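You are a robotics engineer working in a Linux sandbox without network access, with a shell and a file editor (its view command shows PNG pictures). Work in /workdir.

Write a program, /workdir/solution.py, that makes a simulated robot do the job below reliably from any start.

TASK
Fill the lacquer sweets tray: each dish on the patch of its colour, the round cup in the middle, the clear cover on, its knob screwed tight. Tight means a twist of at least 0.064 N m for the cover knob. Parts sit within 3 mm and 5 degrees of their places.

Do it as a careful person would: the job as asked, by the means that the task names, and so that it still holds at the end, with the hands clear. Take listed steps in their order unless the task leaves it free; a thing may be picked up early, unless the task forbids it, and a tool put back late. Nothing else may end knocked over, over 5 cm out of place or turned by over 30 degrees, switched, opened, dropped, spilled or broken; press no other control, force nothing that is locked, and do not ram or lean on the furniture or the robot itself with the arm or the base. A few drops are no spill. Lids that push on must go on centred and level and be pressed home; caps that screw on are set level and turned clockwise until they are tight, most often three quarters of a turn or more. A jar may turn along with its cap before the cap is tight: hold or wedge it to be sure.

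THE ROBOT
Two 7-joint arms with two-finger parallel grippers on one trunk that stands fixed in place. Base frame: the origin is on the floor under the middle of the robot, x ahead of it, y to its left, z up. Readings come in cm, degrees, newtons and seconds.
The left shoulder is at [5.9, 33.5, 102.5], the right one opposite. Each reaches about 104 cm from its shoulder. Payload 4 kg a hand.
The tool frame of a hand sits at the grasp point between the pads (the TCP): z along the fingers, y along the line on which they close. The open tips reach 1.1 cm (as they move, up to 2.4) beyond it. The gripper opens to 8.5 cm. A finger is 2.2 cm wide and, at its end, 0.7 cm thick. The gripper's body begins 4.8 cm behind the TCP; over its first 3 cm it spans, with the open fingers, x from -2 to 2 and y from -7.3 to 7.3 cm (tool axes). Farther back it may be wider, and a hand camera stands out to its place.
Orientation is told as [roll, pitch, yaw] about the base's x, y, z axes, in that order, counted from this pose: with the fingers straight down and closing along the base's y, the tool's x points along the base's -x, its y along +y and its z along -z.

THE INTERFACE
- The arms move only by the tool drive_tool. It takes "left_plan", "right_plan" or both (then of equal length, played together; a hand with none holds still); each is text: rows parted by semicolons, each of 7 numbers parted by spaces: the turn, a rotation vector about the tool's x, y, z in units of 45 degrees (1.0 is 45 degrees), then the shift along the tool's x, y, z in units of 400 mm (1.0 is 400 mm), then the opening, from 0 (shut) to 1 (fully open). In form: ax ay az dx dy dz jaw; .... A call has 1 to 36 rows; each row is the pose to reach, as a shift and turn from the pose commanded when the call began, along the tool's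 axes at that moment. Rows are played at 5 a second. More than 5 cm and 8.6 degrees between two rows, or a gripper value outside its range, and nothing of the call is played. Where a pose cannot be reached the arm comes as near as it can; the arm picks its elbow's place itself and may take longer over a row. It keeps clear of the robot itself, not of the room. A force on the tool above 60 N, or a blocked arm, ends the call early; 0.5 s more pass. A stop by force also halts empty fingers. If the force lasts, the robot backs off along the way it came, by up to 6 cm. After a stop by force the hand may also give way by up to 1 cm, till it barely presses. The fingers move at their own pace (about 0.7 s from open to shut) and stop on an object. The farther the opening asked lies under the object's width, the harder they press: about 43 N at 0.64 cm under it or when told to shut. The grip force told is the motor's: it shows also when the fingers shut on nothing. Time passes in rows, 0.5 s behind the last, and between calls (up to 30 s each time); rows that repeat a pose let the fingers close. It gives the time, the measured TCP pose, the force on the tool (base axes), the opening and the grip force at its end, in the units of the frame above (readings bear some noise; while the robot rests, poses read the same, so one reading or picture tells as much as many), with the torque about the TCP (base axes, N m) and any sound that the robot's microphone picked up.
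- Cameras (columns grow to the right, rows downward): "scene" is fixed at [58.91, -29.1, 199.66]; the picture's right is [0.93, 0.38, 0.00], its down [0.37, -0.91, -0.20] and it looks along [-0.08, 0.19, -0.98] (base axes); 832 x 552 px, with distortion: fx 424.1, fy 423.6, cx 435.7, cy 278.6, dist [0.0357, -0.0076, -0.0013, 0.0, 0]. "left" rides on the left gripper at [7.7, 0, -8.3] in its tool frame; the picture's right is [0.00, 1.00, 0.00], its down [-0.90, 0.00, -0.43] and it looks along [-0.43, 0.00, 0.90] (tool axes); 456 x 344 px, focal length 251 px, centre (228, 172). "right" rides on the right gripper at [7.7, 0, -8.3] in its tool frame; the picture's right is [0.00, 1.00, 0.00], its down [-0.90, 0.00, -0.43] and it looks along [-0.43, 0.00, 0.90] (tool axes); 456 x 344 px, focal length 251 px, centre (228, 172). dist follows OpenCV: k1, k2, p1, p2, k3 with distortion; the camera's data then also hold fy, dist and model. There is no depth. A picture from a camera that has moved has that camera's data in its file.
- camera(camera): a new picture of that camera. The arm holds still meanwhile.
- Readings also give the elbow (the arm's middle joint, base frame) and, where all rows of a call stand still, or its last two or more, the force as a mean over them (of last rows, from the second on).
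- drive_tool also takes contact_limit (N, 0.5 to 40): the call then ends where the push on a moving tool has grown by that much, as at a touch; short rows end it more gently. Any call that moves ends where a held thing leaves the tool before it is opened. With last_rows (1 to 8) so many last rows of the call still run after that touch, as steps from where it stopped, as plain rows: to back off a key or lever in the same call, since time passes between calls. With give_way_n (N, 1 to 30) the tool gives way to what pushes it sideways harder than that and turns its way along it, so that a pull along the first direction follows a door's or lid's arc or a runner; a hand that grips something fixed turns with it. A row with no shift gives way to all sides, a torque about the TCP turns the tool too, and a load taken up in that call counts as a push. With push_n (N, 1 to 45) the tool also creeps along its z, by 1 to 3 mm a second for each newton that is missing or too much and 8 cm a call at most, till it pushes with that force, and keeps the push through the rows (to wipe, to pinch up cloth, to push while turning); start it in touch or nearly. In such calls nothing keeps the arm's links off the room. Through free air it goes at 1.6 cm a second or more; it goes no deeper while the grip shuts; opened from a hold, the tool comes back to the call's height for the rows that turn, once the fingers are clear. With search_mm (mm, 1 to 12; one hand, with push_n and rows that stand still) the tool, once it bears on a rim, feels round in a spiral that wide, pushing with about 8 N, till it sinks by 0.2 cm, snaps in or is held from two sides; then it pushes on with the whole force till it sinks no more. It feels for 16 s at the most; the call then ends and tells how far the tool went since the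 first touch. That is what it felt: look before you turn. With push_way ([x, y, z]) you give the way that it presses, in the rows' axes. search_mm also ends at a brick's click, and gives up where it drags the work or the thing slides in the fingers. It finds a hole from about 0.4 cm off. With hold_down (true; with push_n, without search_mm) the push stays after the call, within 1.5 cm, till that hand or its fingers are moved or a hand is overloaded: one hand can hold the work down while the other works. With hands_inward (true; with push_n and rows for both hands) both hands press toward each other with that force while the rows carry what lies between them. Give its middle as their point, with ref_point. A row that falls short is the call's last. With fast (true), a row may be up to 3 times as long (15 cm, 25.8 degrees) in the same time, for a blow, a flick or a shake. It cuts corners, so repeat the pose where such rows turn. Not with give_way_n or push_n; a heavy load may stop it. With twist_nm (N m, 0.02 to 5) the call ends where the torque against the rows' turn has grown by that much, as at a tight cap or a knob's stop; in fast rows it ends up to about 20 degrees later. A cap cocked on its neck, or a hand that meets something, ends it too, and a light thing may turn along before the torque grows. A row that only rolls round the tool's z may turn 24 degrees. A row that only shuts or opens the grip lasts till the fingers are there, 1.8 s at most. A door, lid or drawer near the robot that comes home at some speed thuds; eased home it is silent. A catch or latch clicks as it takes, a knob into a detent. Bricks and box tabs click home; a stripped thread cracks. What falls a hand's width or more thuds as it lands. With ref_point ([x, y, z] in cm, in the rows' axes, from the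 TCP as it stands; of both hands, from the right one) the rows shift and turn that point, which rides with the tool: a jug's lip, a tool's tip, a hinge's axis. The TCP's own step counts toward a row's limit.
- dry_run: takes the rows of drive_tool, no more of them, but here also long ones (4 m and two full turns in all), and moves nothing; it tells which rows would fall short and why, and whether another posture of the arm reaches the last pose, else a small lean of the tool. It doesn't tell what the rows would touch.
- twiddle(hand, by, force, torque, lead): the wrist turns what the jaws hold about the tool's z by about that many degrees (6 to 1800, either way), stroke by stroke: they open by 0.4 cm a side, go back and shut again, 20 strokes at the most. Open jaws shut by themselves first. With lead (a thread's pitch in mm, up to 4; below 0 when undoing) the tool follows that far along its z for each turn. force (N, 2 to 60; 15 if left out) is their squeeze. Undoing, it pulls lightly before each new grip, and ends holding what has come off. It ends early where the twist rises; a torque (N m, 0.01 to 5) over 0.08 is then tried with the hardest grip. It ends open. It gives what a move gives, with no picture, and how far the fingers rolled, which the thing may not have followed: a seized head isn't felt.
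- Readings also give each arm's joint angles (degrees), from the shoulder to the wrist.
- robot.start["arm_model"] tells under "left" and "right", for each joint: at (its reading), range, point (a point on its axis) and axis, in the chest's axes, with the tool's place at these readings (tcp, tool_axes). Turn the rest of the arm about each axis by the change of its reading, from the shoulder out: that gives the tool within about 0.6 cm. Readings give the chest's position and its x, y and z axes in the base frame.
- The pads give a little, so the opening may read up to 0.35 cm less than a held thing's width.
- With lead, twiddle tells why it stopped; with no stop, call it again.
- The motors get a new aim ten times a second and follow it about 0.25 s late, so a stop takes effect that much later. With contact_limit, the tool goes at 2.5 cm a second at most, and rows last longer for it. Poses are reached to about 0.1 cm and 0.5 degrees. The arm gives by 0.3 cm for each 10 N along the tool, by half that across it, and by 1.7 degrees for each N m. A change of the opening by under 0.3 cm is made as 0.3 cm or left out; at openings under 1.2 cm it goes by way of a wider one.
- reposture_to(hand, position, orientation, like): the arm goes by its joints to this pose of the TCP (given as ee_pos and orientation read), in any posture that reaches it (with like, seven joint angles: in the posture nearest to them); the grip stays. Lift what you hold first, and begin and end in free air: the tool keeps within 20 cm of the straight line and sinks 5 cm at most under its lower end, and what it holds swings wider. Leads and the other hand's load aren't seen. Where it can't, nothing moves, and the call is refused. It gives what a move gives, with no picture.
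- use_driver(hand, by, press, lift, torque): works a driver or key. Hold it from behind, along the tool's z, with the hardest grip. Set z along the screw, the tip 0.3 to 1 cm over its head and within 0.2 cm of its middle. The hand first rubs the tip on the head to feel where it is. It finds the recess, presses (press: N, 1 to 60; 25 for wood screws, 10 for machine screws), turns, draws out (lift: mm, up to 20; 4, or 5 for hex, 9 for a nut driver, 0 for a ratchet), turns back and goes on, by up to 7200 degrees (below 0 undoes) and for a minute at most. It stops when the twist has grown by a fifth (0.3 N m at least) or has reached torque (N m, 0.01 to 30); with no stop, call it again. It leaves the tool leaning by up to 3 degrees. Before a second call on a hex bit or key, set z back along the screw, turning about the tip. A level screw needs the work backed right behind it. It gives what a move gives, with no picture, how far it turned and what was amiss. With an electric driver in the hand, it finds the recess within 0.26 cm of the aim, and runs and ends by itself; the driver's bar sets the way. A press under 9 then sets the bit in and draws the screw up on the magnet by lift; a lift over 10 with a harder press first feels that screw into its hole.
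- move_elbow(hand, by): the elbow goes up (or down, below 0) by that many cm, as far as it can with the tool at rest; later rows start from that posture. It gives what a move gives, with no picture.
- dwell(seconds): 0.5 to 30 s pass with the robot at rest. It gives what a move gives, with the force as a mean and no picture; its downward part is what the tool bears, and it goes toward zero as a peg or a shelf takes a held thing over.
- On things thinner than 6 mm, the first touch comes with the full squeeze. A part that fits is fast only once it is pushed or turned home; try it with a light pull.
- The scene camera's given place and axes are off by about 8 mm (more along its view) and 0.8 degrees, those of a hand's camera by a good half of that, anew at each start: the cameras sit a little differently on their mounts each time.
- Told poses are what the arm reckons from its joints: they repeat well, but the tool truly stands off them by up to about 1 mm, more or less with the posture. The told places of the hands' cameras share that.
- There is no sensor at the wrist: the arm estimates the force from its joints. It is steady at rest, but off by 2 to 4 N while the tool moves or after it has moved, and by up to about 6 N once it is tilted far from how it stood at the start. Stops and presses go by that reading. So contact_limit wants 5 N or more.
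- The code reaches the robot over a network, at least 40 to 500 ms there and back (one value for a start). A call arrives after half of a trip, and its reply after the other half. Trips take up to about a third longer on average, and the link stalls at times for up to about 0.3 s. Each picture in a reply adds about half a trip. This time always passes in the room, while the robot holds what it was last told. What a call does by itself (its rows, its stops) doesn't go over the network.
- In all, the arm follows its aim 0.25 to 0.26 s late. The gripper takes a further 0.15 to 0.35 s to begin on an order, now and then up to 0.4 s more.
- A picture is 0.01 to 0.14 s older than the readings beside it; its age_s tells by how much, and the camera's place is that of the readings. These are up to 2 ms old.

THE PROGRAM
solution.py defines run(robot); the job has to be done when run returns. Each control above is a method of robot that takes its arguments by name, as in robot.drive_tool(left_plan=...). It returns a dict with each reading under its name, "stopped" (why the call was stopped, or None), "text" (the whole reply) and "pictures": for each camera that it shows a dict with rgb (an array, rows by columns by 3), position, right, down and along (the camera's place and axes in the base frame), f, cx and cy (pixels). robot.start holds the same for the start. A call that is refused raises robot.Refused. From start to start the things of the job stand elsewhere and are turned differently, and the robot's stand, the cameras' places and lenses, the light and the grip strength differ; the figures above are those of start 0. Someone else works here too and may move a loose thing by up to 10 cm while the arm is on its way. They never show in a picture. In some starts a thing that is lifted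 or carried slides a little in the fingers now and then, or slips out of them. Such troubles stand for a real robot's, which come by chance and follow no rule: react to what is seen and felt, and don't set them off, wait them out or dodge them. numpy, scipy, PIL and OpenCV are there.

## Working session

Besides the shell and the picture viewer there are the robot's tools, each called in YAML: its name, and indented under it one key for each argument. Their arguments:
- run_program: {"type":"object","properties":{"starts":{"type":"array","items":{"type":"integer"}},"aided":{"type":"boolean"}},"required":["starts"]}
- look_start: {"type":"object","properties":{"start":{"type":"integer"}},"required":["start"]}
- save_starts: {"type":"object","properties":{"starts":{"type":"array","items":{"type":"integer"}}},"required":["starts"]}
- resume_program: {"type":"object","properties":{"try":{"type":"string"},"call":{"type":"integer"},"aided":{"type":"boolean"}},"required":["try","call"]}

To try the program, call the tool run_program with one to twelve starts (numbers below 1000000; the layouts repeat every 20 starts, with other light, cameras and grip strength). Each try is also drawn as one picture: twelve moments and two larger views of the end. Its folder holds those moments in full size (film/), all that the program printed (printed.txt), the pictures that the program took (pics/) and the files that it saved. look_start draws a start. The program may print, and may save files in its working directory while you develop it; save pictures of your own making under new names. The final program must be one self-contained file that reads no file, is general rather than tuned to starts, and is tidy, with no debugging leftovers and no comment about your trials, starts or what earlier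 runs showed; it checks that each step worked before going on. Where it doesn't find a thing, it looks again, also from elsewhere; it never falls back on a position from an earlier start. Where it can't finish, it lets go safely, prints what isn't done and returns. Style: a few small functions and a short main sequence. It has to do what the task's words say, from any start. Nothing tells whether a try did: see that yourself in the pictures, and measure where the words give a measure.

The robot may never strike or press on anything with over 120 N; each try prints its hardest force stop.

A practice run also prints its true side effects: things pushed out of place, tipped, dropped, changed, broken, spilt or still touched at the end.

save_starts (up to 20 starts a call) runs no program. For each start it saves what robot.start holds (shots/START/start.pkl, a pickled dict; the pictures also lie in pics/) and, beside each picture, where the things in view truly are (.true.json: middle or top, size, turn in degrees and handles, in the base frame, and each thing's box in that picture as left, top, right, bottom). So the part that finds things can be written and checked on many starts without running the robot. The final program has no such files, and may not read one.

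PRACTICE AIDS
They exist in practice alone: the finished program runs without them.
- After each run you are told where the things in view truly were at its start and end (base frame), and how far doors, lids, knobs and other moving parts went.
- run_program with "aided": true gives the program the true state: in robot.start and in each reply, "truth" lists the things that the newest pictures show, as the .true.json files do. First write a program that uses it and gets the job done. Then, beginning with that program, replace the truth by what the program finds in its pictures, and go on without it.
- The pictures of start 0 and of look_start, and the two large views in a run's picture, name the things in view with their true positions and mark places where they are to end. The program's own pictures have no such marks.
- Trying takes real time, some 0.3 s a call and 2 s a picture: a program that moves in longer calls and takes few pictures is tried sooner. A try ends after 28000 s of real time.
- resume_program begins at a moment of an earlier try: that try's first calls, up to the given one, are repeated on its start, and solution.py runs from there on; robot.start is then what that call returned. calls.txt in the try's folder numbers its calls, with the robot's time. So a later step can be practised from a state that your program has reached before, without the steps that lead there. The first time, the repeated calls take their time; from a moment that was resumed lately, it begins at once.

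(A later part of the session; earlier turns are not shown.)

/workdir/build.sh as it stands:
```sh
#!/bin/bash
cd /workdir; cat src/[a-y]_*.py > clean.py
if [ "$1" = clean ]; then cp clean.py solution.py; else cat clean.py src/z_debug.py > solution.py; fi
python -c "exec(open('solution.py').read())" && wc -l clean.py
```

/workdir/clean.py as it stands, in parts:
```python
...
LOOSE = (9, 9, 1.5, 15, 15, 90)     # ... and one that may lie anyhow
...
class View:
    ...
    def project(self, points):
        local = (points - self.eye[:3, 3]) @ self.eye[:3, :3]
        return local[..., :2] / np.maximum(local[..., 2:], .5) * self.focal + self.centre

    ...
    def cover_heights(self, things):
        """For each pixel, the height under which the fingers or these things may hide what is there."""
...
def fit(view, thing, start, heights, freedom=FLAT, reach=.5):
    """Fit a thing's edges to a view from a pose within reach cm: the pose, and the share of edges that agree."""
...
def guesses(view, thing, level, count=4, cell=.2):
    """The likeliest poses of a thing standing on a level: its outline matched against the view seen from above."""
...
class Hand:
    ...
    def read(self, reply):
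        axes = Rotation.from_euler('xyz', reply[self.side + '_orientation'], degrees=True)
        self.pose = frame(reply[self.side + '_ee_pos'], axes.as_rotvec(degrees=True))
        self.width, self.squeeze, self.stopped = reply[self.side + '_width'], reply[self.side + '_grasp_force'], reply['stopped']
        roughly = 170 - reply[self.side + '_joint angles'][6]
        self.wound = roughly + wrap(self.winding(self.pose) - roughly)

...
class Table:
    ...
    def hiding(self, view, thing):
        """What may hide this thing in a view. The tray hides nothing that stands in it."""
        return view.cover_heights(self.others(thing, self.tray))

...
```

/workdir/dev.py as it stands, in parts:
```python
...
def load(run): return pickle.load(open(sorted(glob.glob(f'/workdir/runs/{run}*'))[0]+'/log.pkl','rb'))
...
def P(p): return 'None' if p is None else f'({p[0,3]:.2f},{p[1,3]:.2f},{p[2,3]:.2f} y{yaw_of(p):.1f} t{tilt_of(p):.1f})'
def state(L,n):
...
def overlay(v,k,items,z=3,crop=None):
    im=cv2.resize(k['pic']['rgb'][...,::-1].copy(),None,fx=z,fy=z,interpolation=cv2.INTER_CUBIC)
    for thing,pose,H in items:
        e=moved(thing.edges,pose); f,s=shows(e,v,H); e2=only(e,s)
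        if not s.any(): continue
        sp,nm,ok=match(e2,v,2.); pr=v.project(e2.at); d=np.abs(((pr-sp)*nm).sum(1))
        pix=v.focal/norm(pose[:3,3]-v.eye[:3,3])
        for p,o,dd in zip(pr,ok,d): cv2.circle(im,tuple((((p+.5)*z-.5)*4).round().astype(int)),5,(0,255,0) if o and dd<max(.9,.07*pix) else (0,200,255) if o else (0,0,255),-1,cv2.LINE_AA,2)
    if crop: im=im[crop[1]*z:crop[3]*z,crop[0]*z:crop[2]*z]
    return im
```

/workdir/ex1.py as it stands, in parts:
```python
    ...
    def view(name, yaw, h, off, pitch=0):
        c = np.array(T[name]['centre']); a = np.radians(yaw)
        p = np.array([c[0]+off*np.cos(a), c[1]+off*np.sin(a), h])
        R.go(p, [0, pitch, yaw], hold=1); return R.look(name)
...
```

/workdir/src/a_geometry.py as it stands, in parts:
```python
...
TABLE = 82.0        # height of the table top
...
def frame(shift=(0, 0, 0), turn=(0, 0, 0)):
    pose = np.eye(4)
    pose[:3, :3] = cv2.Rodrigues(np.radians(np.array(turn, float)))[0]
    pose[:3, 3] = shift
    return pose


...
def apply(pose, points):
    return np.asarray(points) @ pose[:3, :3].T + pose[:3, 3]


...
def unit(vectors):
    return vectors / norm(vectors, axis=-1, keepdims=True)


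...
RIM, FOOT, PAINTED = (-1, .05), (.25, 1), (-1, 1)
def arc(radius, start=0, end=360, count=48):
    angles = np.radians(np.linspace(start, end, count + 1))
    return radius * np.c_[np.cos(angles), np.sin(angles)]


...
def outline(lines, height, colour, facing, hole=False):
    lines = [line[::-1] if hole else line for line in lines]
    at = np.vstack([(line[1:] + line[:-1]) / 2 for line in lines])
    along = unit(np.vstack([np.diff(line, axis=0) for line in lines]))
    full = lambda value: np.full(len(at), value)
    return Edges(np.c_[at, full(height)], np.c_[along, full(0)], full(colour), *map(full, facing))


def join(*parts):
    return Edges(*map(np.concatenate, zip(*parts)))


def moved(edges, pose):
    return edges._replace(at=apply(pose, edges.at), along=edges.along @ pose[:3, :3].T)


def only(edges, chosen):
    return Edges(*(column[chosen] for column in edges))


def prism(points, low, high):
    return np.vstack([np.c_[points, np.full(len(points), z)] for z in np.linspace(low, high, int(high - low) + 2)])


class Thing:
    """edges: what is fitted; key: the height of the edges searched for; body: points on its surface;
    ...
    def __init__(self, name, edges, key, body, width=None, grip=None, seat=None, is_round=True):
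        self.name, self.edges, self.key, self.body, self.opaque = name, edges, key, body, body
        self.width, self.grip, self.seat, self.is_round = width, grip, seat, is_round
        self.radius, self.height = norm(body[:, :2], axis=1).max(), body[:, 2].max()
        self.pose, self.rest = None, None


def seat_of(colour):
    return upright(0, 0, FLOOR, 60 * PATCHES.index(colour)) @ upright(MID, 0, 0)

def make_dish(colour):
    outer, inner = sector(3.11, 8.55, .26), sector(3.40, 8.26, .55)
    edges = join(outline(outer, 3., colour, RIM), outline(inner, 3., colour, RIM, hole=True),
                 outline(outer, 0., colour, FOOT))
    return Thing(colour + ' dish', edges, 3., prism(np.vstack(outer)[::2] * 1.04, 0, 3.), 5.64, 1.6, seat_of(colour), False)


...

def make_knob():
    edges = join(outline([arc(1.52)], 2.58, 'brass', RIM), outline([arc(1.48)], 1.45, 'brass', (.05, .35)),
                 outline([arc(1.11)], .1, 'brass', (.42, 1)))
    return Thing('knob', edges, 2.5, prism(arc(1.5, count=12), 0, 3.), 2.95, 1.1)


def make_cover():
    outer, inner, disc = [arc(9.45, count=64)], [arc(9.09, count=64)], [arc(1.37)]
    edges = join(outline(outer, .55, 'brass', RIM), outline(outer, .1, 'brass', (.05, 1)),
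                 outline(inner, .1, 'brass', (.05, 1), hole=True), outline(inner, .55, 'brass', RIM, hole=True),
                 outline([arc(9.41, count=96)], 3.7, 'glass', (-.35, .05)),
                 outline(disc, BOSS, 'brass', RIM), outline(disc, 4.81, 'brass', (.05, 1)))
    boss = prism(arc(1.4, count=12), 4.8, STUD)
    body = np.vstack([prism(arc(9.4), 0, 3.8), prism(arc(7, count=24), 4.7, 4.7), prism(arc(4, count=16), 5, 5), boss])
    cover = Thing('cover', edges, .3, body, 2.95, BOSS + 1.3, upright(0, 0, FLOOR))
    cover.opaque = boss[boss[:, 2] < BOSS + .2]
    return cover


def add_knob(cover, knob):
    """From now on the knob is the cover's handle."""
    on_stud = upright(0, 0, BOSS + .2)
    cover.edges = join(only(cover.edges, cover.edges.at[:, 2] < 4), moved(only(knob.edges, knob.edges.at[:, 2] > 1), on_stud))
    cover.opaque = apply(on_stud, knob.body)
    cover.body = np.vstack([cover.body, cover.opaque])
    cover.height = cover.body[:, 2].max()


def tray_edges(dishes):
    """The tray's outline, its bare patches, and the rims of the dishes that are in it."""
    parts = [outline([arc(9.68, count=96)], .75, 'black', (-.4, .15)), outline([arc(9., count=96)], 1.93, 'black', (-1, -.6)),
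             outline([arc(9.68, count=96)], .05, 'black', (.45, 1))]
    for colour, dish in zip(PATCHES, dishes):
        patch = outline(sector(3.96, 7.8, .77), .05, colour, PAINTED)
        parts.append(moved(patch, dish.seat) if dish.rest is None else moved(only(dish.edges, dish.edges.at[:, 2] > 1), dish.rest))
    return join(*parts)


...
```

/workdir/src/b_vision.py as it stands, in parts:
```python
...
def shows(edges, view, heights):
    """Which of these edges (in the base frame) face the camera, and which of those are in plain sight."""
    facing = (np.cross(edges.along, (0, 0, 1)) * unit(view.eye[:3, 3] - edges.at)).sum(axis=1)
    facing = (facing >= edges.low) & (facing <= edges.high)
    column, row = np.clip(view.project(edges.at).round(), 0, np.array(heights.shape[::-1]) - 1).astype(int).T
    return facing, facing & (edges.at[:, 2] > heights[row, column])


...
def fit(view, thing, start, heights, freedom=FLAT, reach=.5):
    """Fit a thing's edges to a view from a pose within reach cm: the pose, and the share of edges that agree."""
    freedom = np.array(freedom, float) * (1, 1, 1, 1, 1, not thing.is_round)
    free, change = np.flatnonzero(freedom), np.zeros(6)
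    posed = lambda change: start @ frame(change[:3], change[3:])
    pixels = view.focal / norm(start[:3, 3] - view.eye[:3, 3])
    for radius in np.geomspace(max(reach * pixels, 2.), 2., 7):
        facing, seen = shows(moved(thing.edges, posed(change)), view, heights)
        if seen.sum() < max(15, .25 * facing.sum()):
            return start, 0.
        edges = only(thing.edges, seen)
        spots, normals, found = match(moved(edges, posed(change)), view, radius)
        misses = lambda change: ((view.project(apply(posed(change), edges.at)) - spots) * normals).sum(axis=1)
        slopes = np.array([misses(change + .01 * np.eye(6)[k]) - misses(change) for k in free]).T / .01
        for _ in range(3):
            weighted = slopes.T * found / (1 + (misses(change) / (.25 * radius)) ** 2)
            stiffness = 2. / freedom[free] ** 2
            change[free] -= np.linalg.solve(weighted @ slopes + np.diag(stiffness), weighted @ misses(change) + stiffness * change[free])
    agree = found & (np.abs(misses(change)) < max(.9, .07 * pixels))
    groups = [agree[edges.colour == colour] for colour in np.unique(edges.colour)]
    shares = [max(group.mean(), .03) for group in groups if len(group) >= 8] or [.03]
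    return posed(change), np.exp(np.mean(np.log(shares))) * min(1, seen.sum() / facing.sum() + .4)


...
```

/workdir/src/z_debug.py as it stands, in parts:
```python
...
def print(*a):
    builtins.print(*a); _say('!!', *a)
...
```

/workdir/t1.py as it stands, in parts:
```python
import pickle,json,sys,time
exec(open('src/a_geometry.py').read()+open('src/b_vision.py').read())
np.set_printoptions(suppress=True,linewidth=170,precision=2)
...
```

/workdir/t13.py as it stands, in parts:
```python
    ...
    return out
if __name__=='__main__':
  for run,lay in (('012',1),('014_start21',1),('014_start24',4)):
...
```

View /workdir/v/s.png

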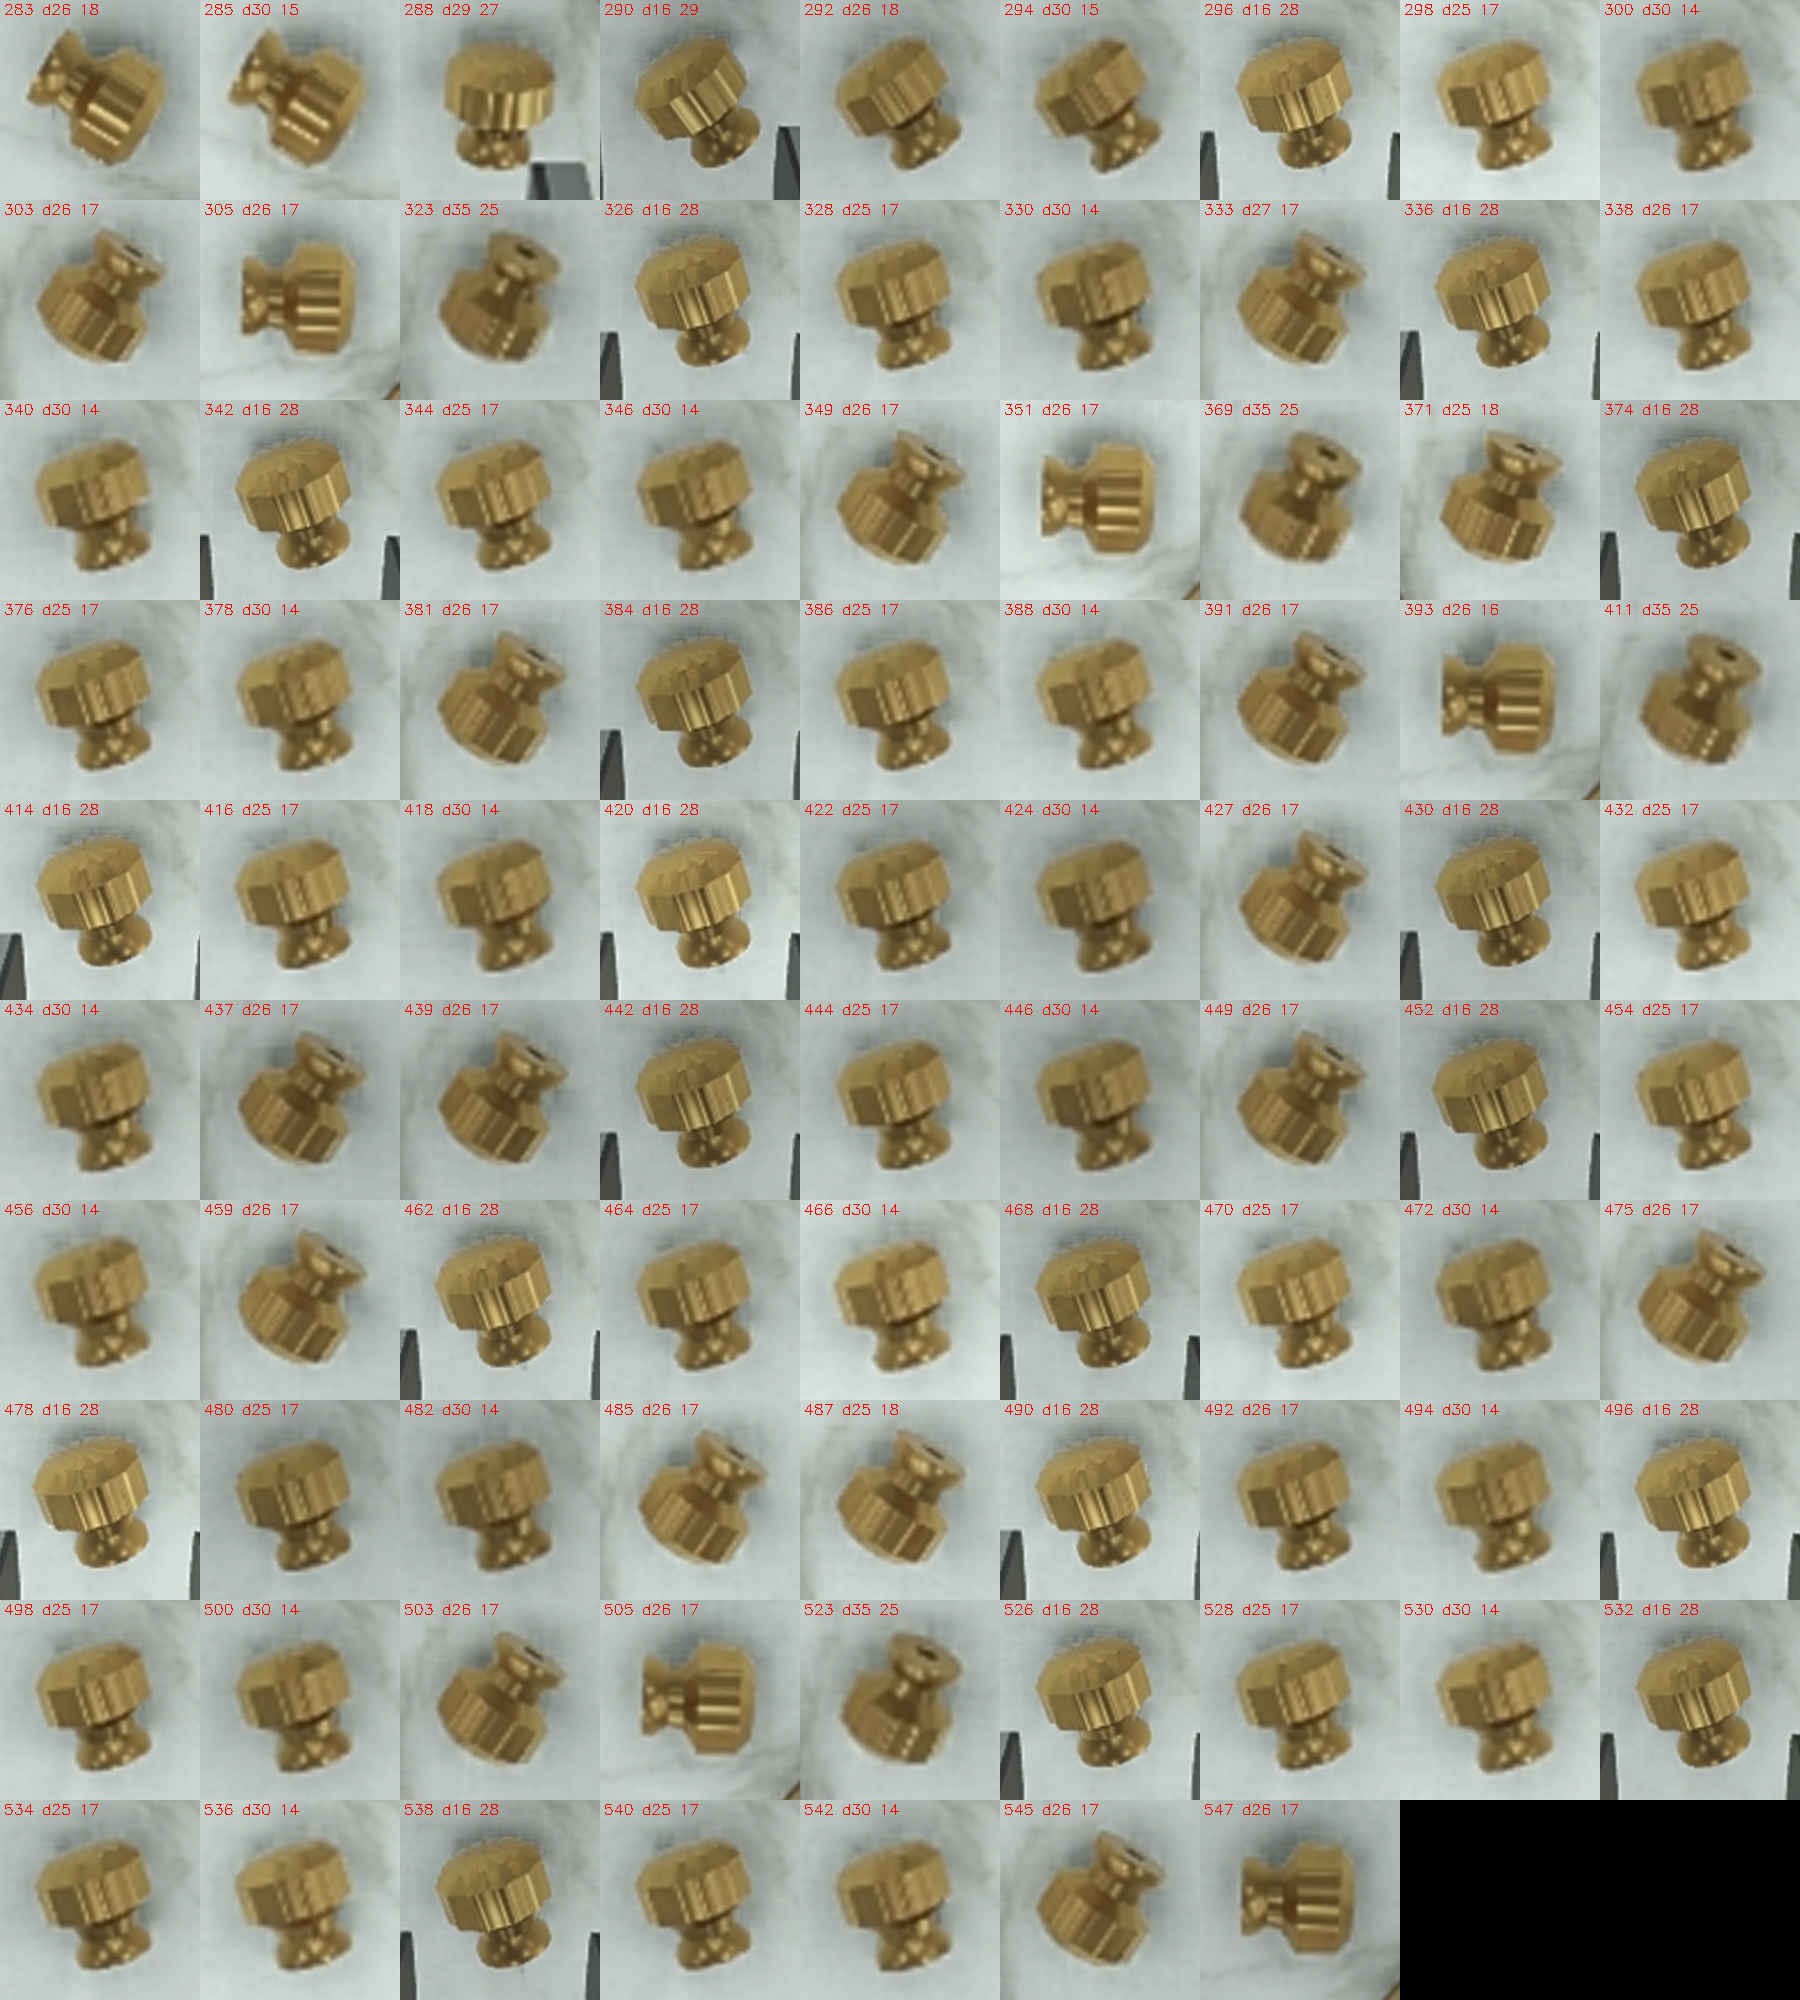

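```bash
cd /workdir && cp -r src src_014 && python - <<'EOF'
import re
def sub(f, a, b):
    s=open(f).read(); assert s.count(a)==1,(f,a,s.count(a)); open(f,'w').write(s.replace(a,b))
A='src/a_geometry.py'
sub(A,"""    edges = join(outline(outer, 3., colour, RIM), outline(inner, 3., colour, RIM, hole=True),
                 outline(outer, 0., colour, FOOT))
""","""    edges = join(outline(outer, 3., colour, RIM), outline(inner, 3., colour, RIM, hole=True))
""")
sub(A,"""        parts.append(moved(patch, dish.seat) if dish.rest is None else moved(only(dish.edges, dish.edges.at[:, 2] > 1), dish.rest))""",
"""        parts.append(moved(patch, dish.seat) if dish.rest is None else moved(dish.edges, dish.rest))""")
s=open(A).read()
i,j=s.index('def make_knob'),s.index('def make_cover')
s=s[:i]+'''def lying_knob_edges():
    """The knob on its side, head toward +y: both flanks, and the upper and lower half of each end."""
    corners = np.array([(1.1, -1.85), (.68, -1.5), (.68, -1.), (1.46, -.55), (1.46, .6)])
    flank = np.vstack([np.linspace(a, b, int(norm(b - a) / .11), endpoint=False) for a, b in zip(corners, corners[1:])])
    across = arc(1, 40, 140, 12)
    ends = [outline([np.c_[np.sign(y) * radius * across[:, 0], np.full(13, y)]], 1.45 + up * radius * (across[1:, 1] + across[:-1, 1]) / 2,
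                    'brass', sorted((-up * least, -up))) for radius, y, least in ((1.1, -1.97, 0), (1.46, .62, .22)) for up in (1, -1)]
    dome = outline([arc(2.8, 65, 115, 12) - (0, 1.76)], 1.45, 'brass', (-.22, .22))
    return join(outline([flank, flank[::-1] * (-1, 1)], 1.45, 'brass', PAINTED), dome, *ends)


def make_knob(lean=0):
    """The knob upright, on its side or upside down."""
    if lean == 90:
        edges = lying_knob_edges()
    elif lean == 180:
        edges = join(outline([arc(1.5)], 1.6, 'brass', (-.35, .05)), outline([arc(1.48)], .47, 'brass', (.05, 1)),
                     outline([arc(1.11)], 3., 'brass', (-1, -.25)))
    else:
        edges = join(outline([arc(1.52)], 2.58, 'brass', RIM), outline([arc(1.48)], 1.45, 'brass', (.05, .35)),
                     outline([arc(1.11)], .1, 'brass', (.42, 1)))
    knob = Thing('knob', edges, 1.5 if lean else 2.5, prism(arc(1.5, count=12), 0, 3.), 2.95, .9, is_round=lean != 90)
    knob.lean = lean
    return knob


'''+s[j:]
open(A,'w').write(s)
EOF
./build.sh; cat > t15.py <<'EOF'
from dev import *
def test(run,ns,show=True):
  L=load(run); ims=[]
  for k in L['looks']:
    if k['n'] not in ns: continue
    t,v,_=state(L,k['n']); H=t.hiding(v,t.knob); out=[]; row=[]
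    for lean in (0,90,180):
        f=make_knob(lean)
        r=max((fit(v,f,g,H,reach=.8) for g in guesses(v,f,TABLE)),key=lambda r:r[1],default=(None,0))
        out.append(f'{P(r[0])} {r[1]:.2f}')
        if r[0] is not None and show:
            p=v.project(r[0][:3,3]+(0,0,1.5)); s=v.focal/norm(r[0][:3,3]-v.eye[:3,3])*3
            im=overlay(v,k,[(f,r[0],H)],5); M=np.array([[5*s/100,0,5*(p[0]-s)],[0,5*s/100,5*(p[1]-s)]])
            im=cv2.warpAffine(im,M,(200,200),flags=cv2.INTER_LINEAR|cv2.WARP_INVERSE_MAP); cv2.putText(im,f"{k['n']} {lean} {r[1]:.2f}",(3,14),0,.5,(0,0,255),1); ims.append(im)
    print(k['n'],*out)
  while len(ims)%9: ims.append(0*ims[0])
  cv2.imwrite('v/s.png',np.vstack([np.hstack(ims[i:i+9]) for i in range(0,len(ims),9)]))
if __name__=='__main__': test(sys.argv[1],[int(x) for x in sys.argv[2:]])
EOF
rm -f v/s.png; python t15.py 014_start24 274 283 285 288 290 292 296 303 305 323 369 371
```

```text
972 clean.py
274 (58.07,-14.55,82.00 y0.0 t0.0) 0.90 (58.11,-15.64,82.00 y-9.6 t0.0) 0.27 (58.14,-14.79,82.00 y0.0 t0.0) 0.55
283 (52.31,-22.09,82.00 y0.0 t0.0) 0.42 (52.64,-22.46,82.00 y-113.6 t0.0) 0.72 (52.21,-22.33,82.00 y0.0 t0.0) 0.27
285 (52.33,-22.00,82.00 y0.0 t0.0) 0.40 (52.66,-22.45,82.00 y-116.1 t0.0) 0.80 (85.24,-36.40,82.00 y0.0 t0.0) 0.48
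288 (52.71,-22.28,82.00 y0.0 t0.0) 0.50 (52.65,-22.34,82.00 y-121.3 t0.0) 0.59 (52.22,-22.12,82.00 y0.0 t0.0) 0.59
290 (52.26,-22.31,82.00 y0.0 t0.0) 0.37 (52.68,-22.47,82.00 y-121.5 t0.0) 0.51 (52.22,-22.15,82.00 y0.0 t0.0) 0.37
292 (52.25,-22.28,82.00 y0.0 t0.0) 0.48 (52.68,-22.34,82.00 y-118.4 t0.0) 0.77 (52.08,-22.03,82.00 y0.0 t0.0) 0.36
296 (52.55,-22.55,82.00 y0.0 t0.0) 0.27 (52.70,-22.45,82.00 y-119.1 t0.0) 0.43 (52.21,-22.15,82.00 y0.0 t0.0) 0.42
303 (52.06,-22.35,82.00 y0.0 t0.0) 0.48 (52.67,-22.43,82.00 y-119.0 t0.0) 0.69 (52.47,-22.29,82.00 y0.0 t0.0) 0.64
305 (52.36,-21.98,82.00 y0.0 t0.0) 0.40 (52.69,-22.46,82.00 y-117.5 t0.0) 0.78 (52.39,-22.24,82.00 y0.0 t0.0) 0.33
323 (52.06,-22.32,82.00 y0.0 t0.0) 0.55 (52.68,-22.44,82.00 y-119.3 t0.0) 0.84 (52.33,-22.24,82.00 y0.0 t0.0) 0.53
369 (52.10,-22.29,82.00 y0.0 t0.0) 0.60 (52.72,-22.40,82.00 y-119.2 t0.0) 0.85 (52.37,-22.18,82.00 y0.0 t0.0) 0.58
371 (52.17,-22.23,82.00 y0.0 t0.0) 0.50 (52.73,-22.39,82.00 y-118.5 t0.0) 0.72 (52.52,-22.25,82.00 y0.0 t0.0) 0.50
```

View /workdir/v/s.png

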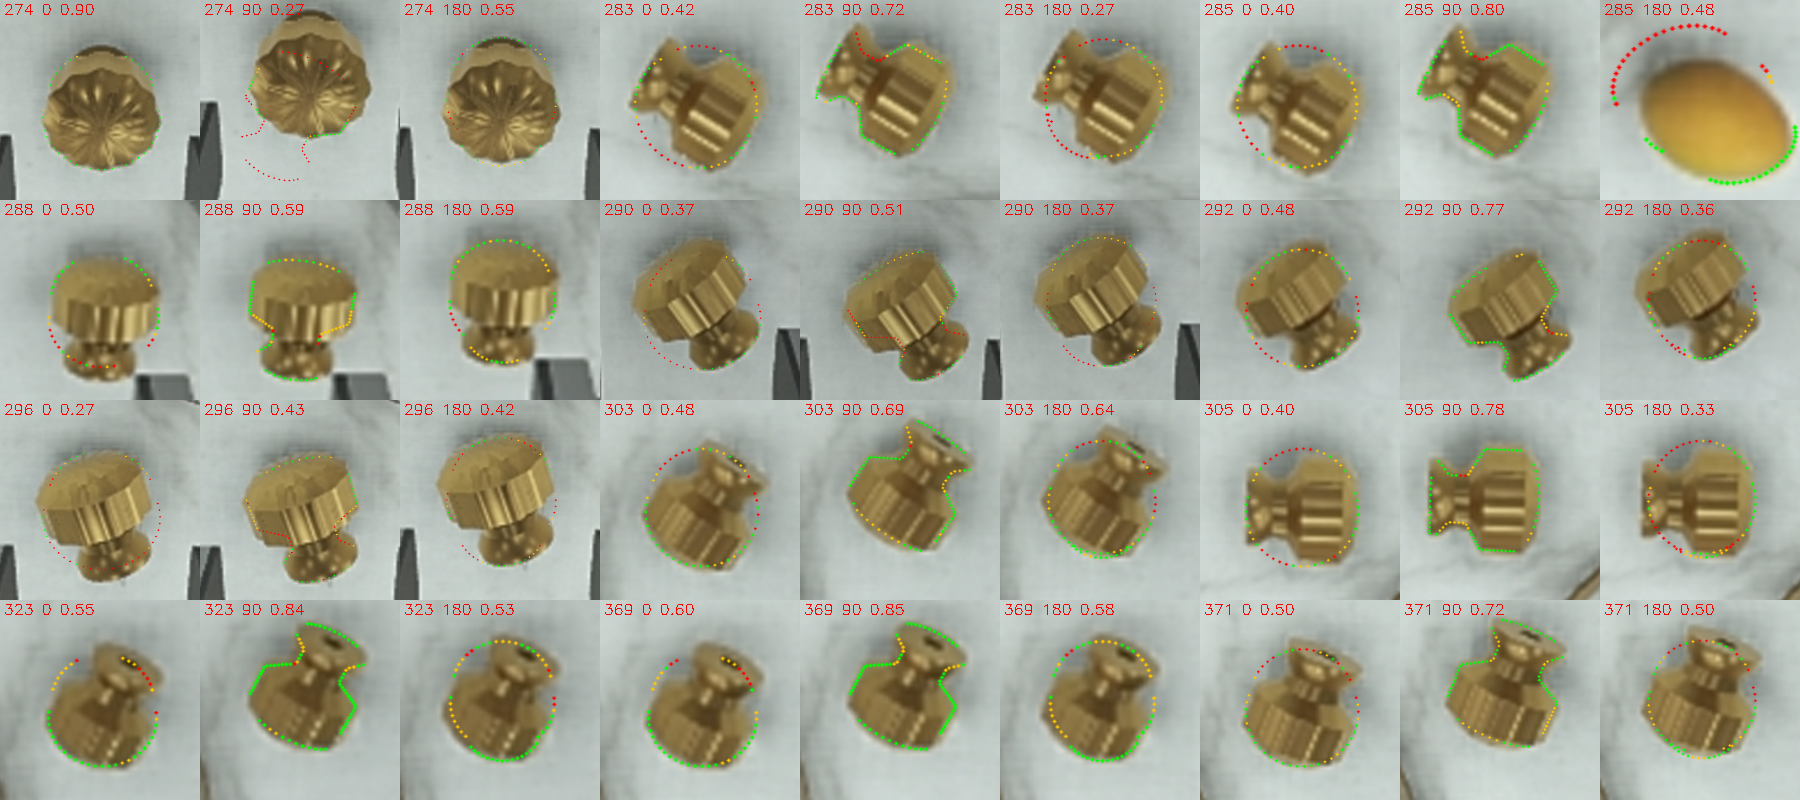

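```bash
cd /workdir && python - <<'EOF'
def sub(f, a, b):
    s=open(f).read(); assert s.count(a)==1,(f,a,s.count(a)); open(f,'w').write(s.replace(a,b))
A='src/a_geometry.py'
s=open(A).read()
i,j=s.index('def lying_knob_edges'),s.index('def make_cover')
s=s[:i]+'''class Knob(Thing):
    """The knob, leaning by 0 (upright), 90 (on its side, head toward +y) or 180 degrees."""
    PROFILE = ((1.1, 0), (1.1, .2), (.6, .55), (.6, 1.), (1.49, 1.45), (1.49, 2.6), (1.1, 2.9), (0, 3.05))

    def __init__(self, lean=0):
        rings = np.array([np.c_[arc(radius, count=23), np.full(24, z - 2)] for radius, z in self.PROFILE])
        self.lean, self.rings = lean, apply(frame((0, 0, 2 - lean / 180), (-lean, 0, 0)), rings)
        edges = self.seen_from(np.array([0, .01, 99]))
        super().__init__('knob', edges, edges.at[0, 2], prism(arc(1.5, count=12), 0, 3.), 2.95, .9, is_round=lean != 90)

    def seen_from(self, eye):
        middle = self.rings.mean(axis=(0, 1))
        way = unit(eye - middle)
        plane = frame(middle, unit(np.cross((0, 0, 1), way)) * np.degrees(np.arccos(way[2])))
        local, mask = apply(inv(plane), self.rings), np.zeros((300, 300), np.uint8)
        spots = local[..., :2] / (1 - local[..., 2:] / norm(eye - middle)) * 50 + 150
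        for pair in zip(spots, spots[1:]):
            cv2.fillConvexPoly(mask, cv2.convexHull(np.vstack(pair).round().astype(np.int32)), 1)
        contour = cv2.findContours(mask, cv2.RETR_EXTERNAL, cv2.CHAIN_APPROX_NONE)[0][0][::-7, 0]
        return moved(outline([(contour - 150) / 50], 0, 'brass', PAINTED), plane)


'''+s[j:]
open(A,'w').write(s)
sub(A,"""        self.pose, self.rest = None, None
""","""        self.pose, self.rest = None, None

    def seen_from(self, eye):
        return self.edges
""")
sub(A,"""    cover.edges = join(only(cover.edges, cover.edges.at[:, 2] < 4), moved(only(knob.edges, knob.edges.at[:, 2] > 1), on_stud))
""","""    head = join(outline([arc(1.52)], 2.58, 'brass', RIM), outline([arc(1.48)], 1.45, 'brass', (.05, .35)))
    cover.edges = join(only(cover.edges, cover.edges.at[:, 2] < 4), moved(head, on_stud))
""")
B='src/b_vision.py'
sub(B,"""        facing, seen = shows(moved(thing.edges, posed(change)), view, heights)
        if seen.sum() < max(15, .25 * facing.sum()):
            return start, 0.
        edges = only(thing.edges, seen)
""","""        edges = thing.seen_from(apply(inv(posed(change)), view.eye[:3, 3]))
        facing, seen = shows(moved(edges, posed(change)), view, heights)
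        if seen.sum() < max(15, .25 * facing.sum()):
            return start, 0.
        edges = only(edges, seen)
""")
sub('src/d_table.py','make_knob()','Knob()')
sub('t15.py','make_knob(lean)','Knob(lean)')
sub('dev.py','e=moved(thing.edges,pose)','e=moved(thing.seen_from(apply(inv(pose),v.eye[:3,3])),pose)')
EOF
./build.sh; rm -f v/s.png; python t15.py 014_start24 274 283 285 288 290 292 296 303 305 323 369 371
```

```text
973 clean.py
274 (58.09,-14.59,82.00 y0.0 t0.0) 0.97 (58.24,-15.13,82.00 y-172.9 t0.0) 0.40 (58.15,-14.82,82.00 y0.0 t0.0) 0.52
283 (52.30,-22.12,82.00 y0.0 t0.0) 0.33 (52.71,-22.37,82.00 y-115.7 t0.0) 0.87 (52.19,-22.42,82.00 y0.0 t0.0) 0.29
285 (85.39,-36.38,82.00 y0.0 t0.0) 0.42 (52.70,-22.40,82.00 y-116.3 t0.0) 0.87 (85.25,-36.46,82.00 y0.0 t0.0) 0.37
288 (52.56,-22.29,82.00 y0.0 t0.0) 0.48 (52.69,-22.38,82.00 y-116.6 t0.0) 0.93 (52.28,-22.19,82.00 y0.0 t0.0) 0.55
290 (52.29,-22.41,82.00 y0.0 t0.0) 0.32 (52.74,-22.45,82.00 y-117.8 t0.0) 0.85 (52.27,-22.10,82.00 y0.0 t0.0) 0.35
292 (52.26,-22.25,82.00 y0.0 t0.0) 0.39 (52.69,-22.38,82.00 y-116.8 t0.0) 0.83 (52.14,-22.01,82.00 y0.0 t0.0) 0.35
296 (52.41,-22.29,82.00 y0.0 t0.0) 0.26 (52.75,-22.44,82.00 y-116.9 t0.0) 0.86 (52.22,-22.14,82.00 y0.0 t0.0) 0.43
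303 (52.16,-22.31,82.00 y0.0 t0.0) 0.53 (52.68,-22.40,82.00 y-116.3 t0.0) 0.84 (52.44,-22.33,82.00 y0.0 t0.0) 0.56
305 (52.36,-22.04,82.00 y0.0 t0.0) 0.34 (52.71,-22.44,82.00 y-117.1 t0.0) 0.82 (52.36,-22.42,82.00 y0.0 t0.0) 0.29
323 (52.10,-22.27,82.00 y0.0 t0.0) 0.60 (52.68,-22.43,82.00 y-117.8 t0.0) 0.94 (52.34,-22.22,82.00 y0.0 t0.0) 0.55
369 (52.13,-22.27,82.00 y0.0 t0.0) 0.55 (52.70,-22.40,82.00 y-118.7 t0.0) 0.88 (52.38,-22.19,82.00 y0.0 t0.0) 0.55
371 (52.23,-22.22,82.00 y0.0 t0.0) 0.55 (52.72,-22.36,82.00 y-117.3 t0.0) 0.84 (52.45,-22.21,82.00 y0.0 t0.0) 0.37
```

View /workdir/v/s.png

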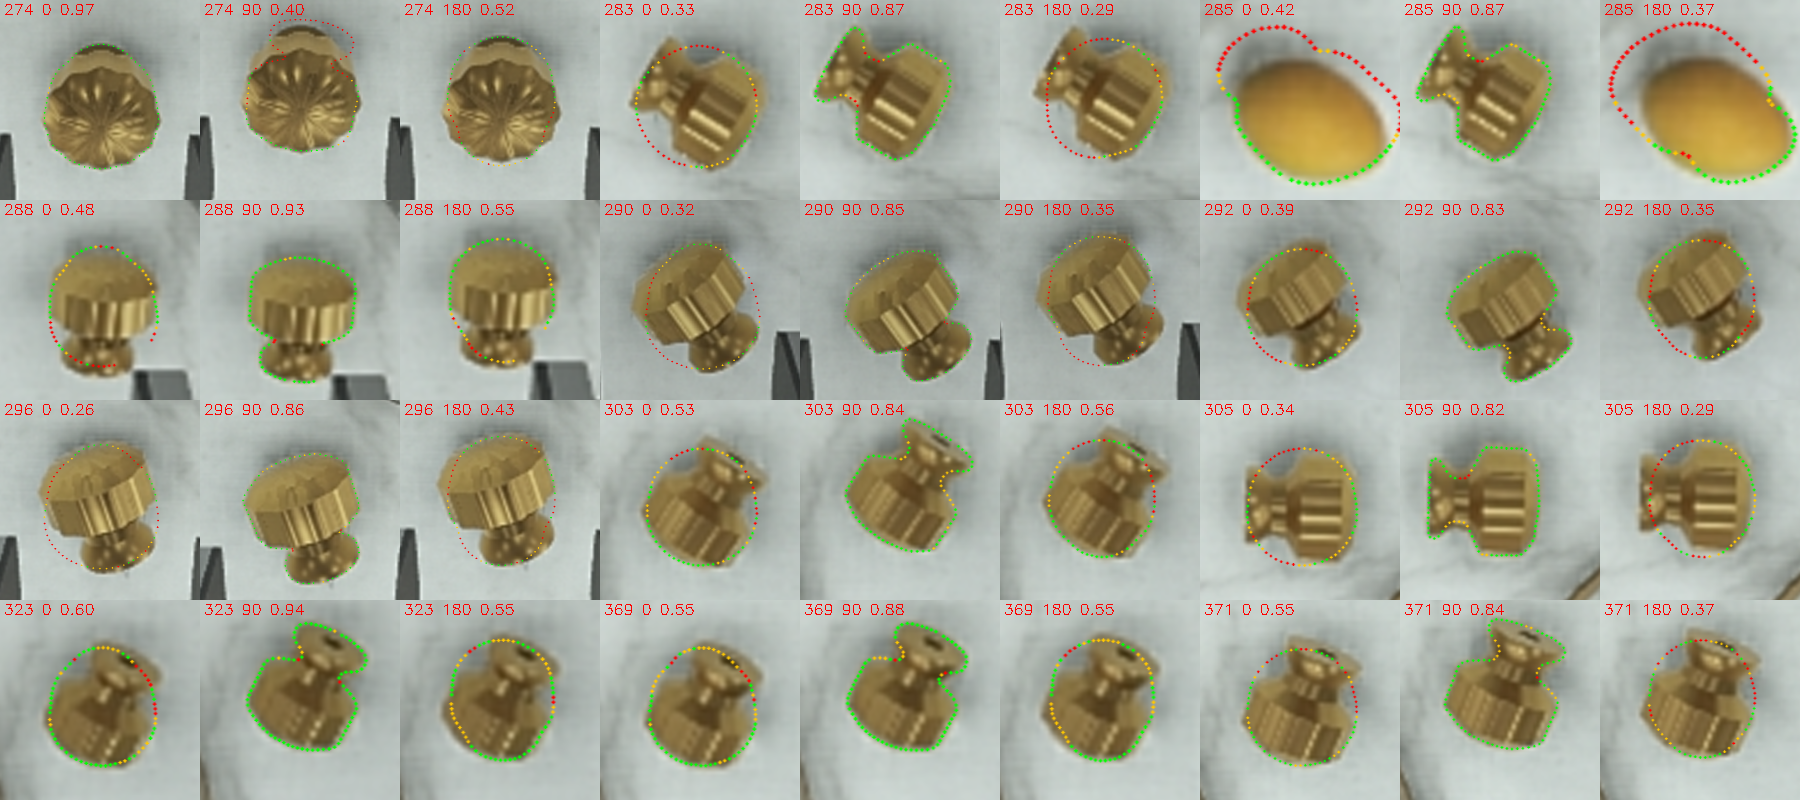

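```bash
cd /workdir && cat > t16.py <<'EOF'
from dev import *
for run,K in (('012',(37.65,-20.78)),('014_start21',(37.65,-20.78)),('014_start24',(58.07,-14.56))):
    L=load(run); good=[];bad=[]; other=[]
    cov=[k['poses']['cover'] for k in L['looks'] if k['poses']['cover'] is not None][0]
    first=[k for k in L['looks'] if k['poses']['cover'] is not None][0]
    for k in L['looks']:
        if k['n']>280 or 'knob' not in k['poses']: continue
        t,v,_=state(L,k['n'])
        if k['poses']['cover'] is None:
            for x in t.things: x.pose=first['poses'][x.name]
        if k['load']=='knob':
            H=v.cover_heights([])
            for fr in ((9,9,1.5,.3,.3,90),(9,9,.3,.3,.3,90),LOOSE):
                print('  held',k['n'],[f"{P(inv(k['hand'])@p)} {s:.2f}" for p,s in (fit(v,t.knob,t.knob.pose,H,fr,r) for r in (.15,.5))], P(k['hold']))
            break
        H=t.hiding(v,t.knob)
        for lean in (0,90,180):
            f=Knob(lean)
            for g in guesses(v,f,TABLE):
                p,s=fit(v,f,g,H,reach=.8)
                near=norm(p[:2,3]-K)<1.5
                (good if near and lean==0 else other if near else bad).append((round(s,2),k['n'],lean,*p[:2,3].round(1).tolist()))
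    print(run,'good',[(float(g[0]),g[1]) for g in sorted(good)]); print('other',[(float(g[0]),*g[1:3]) for g in sorted(other)[-8:]]); print('bad',[(float(g[0]),*g[1:]) for g in sorted(bad)[-8:]])
EOF
time python t16.py
```

```text
012 good [(0.81, 56), (0.83, 243), (0.84, 218), (0.85, 232), (0.85, 273), (0.88, 230), (0.88, 280), (0.89, 245), (0.97, 30), (0.97, 36), (0.97, 36)]
other [(0.48, 245, 180), (0.51, 280, 180), (0.52, 56, 90), (0.55, 243, 180), (0.56, 30, 90), (0.57, 56, 90), (0.59, 56, 90), (0.65, 30, 180)]
bad [(0.38, 30, 0, 43.2, -39.3), (0.38, 30, 0, 71.6, -41.7), (0.38, 243, 180, 29.8, -4.8), (0.39, 16, 90, 28.7, 74.9), (0.41, 159, 180, 27.9, -5.2), (0.41, 243, 0, 29.9, -4.8), (0.43, 30, 180, 71.7, -41.9), (0.48, 159, 90, 29.2, 27.4)]
  held 214 ['(0.04,0.01,-3.50 y-0.0 t0.1) 0.73', '(0.04,0.01,-3.50 y-0.0 t0.1) 0.73'] (-0.01,-0.06,-3.53 y0.0 t0.1)
  held 214 ['(0.05,0.01,-3.51 y-0.0 t0.1) 0.73', '(0.05,0.01,-3.50 y-0.0 t0.1) 0.73'] (-0.01,-0.06,-3.53 y0.0 t0.1)
  held 214 ['(0.07,-0.01,-3.52 y-0.0 t1.2) 0.72', '(0.07,-0.06,-3.53 y-0.0 t2.4) 0.67'] (-0.01,-0.06,-3.53 y0.0 t0.1)
014_start21 good [(0.73, 56), (0.85, 37), (0.85, 37), (0.96, 207), (0.97, 31)]
other [(0.33, 207, 90), (0.41, 56, 90), (0.44, 37, 180), (0.47, 56, 90), (0.53, 207, 180), (0.61, 56, 90), (0.63, 37, 90), (0.64, 31, 180)]
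bad [(0.36, 28, 180, 28.9, 8.1), (0.39, 14, 90, 29.6, 40.9), (0.4, 31, 180, 71.0, -42.4), (0.41, 14, 90, 29.5, 58.4), (0.44, 11, 90, 29.5, 31.5), (0.45, 94, 90, 29.3, -4.7), (0.49, 11, 90, 29.4, 31.4), (0.53, 94, 180, 28.9, -5.2)]
014_start24 good [(0.0, 96), (0.69, 250), (0.77, 232), (0.89, 239), (0.94, 122), (0.96, 110), (0.97, 29), (0.97, 274), (0.98, 13), (0.99, 46), (1.0, 32), (1.0, 48), (1.0, 169), (1.0, 169), (1.0, 188)]
other [(0.61, 13, 90), (0.65, 13, 90), (0.65, 29, 180), (0.71, 48, 180), (0.82, 32, 180), (0.99, 29, 90), (1.0, 29, 90), (1.0, 29, 90)]
bad [(0.43, 7, 90, 70.5, -3.8), (0.43, 46, 180, 86.0, -37.3), (0.45, 43, 180, 85.4, -36.7), (0.45, 80, 180, 44.0, 5.0), (0.47, 32, 180, 36.8, -6.2), (0.48, 15, 180, 37.0, 6.1), (0.5, 169, 180, 58.0, -16.2), (0.53, 188, 180, 58.0, -16.2)]
real	0m33.067s
user	0m33.028s
sys	0m0.287s
```

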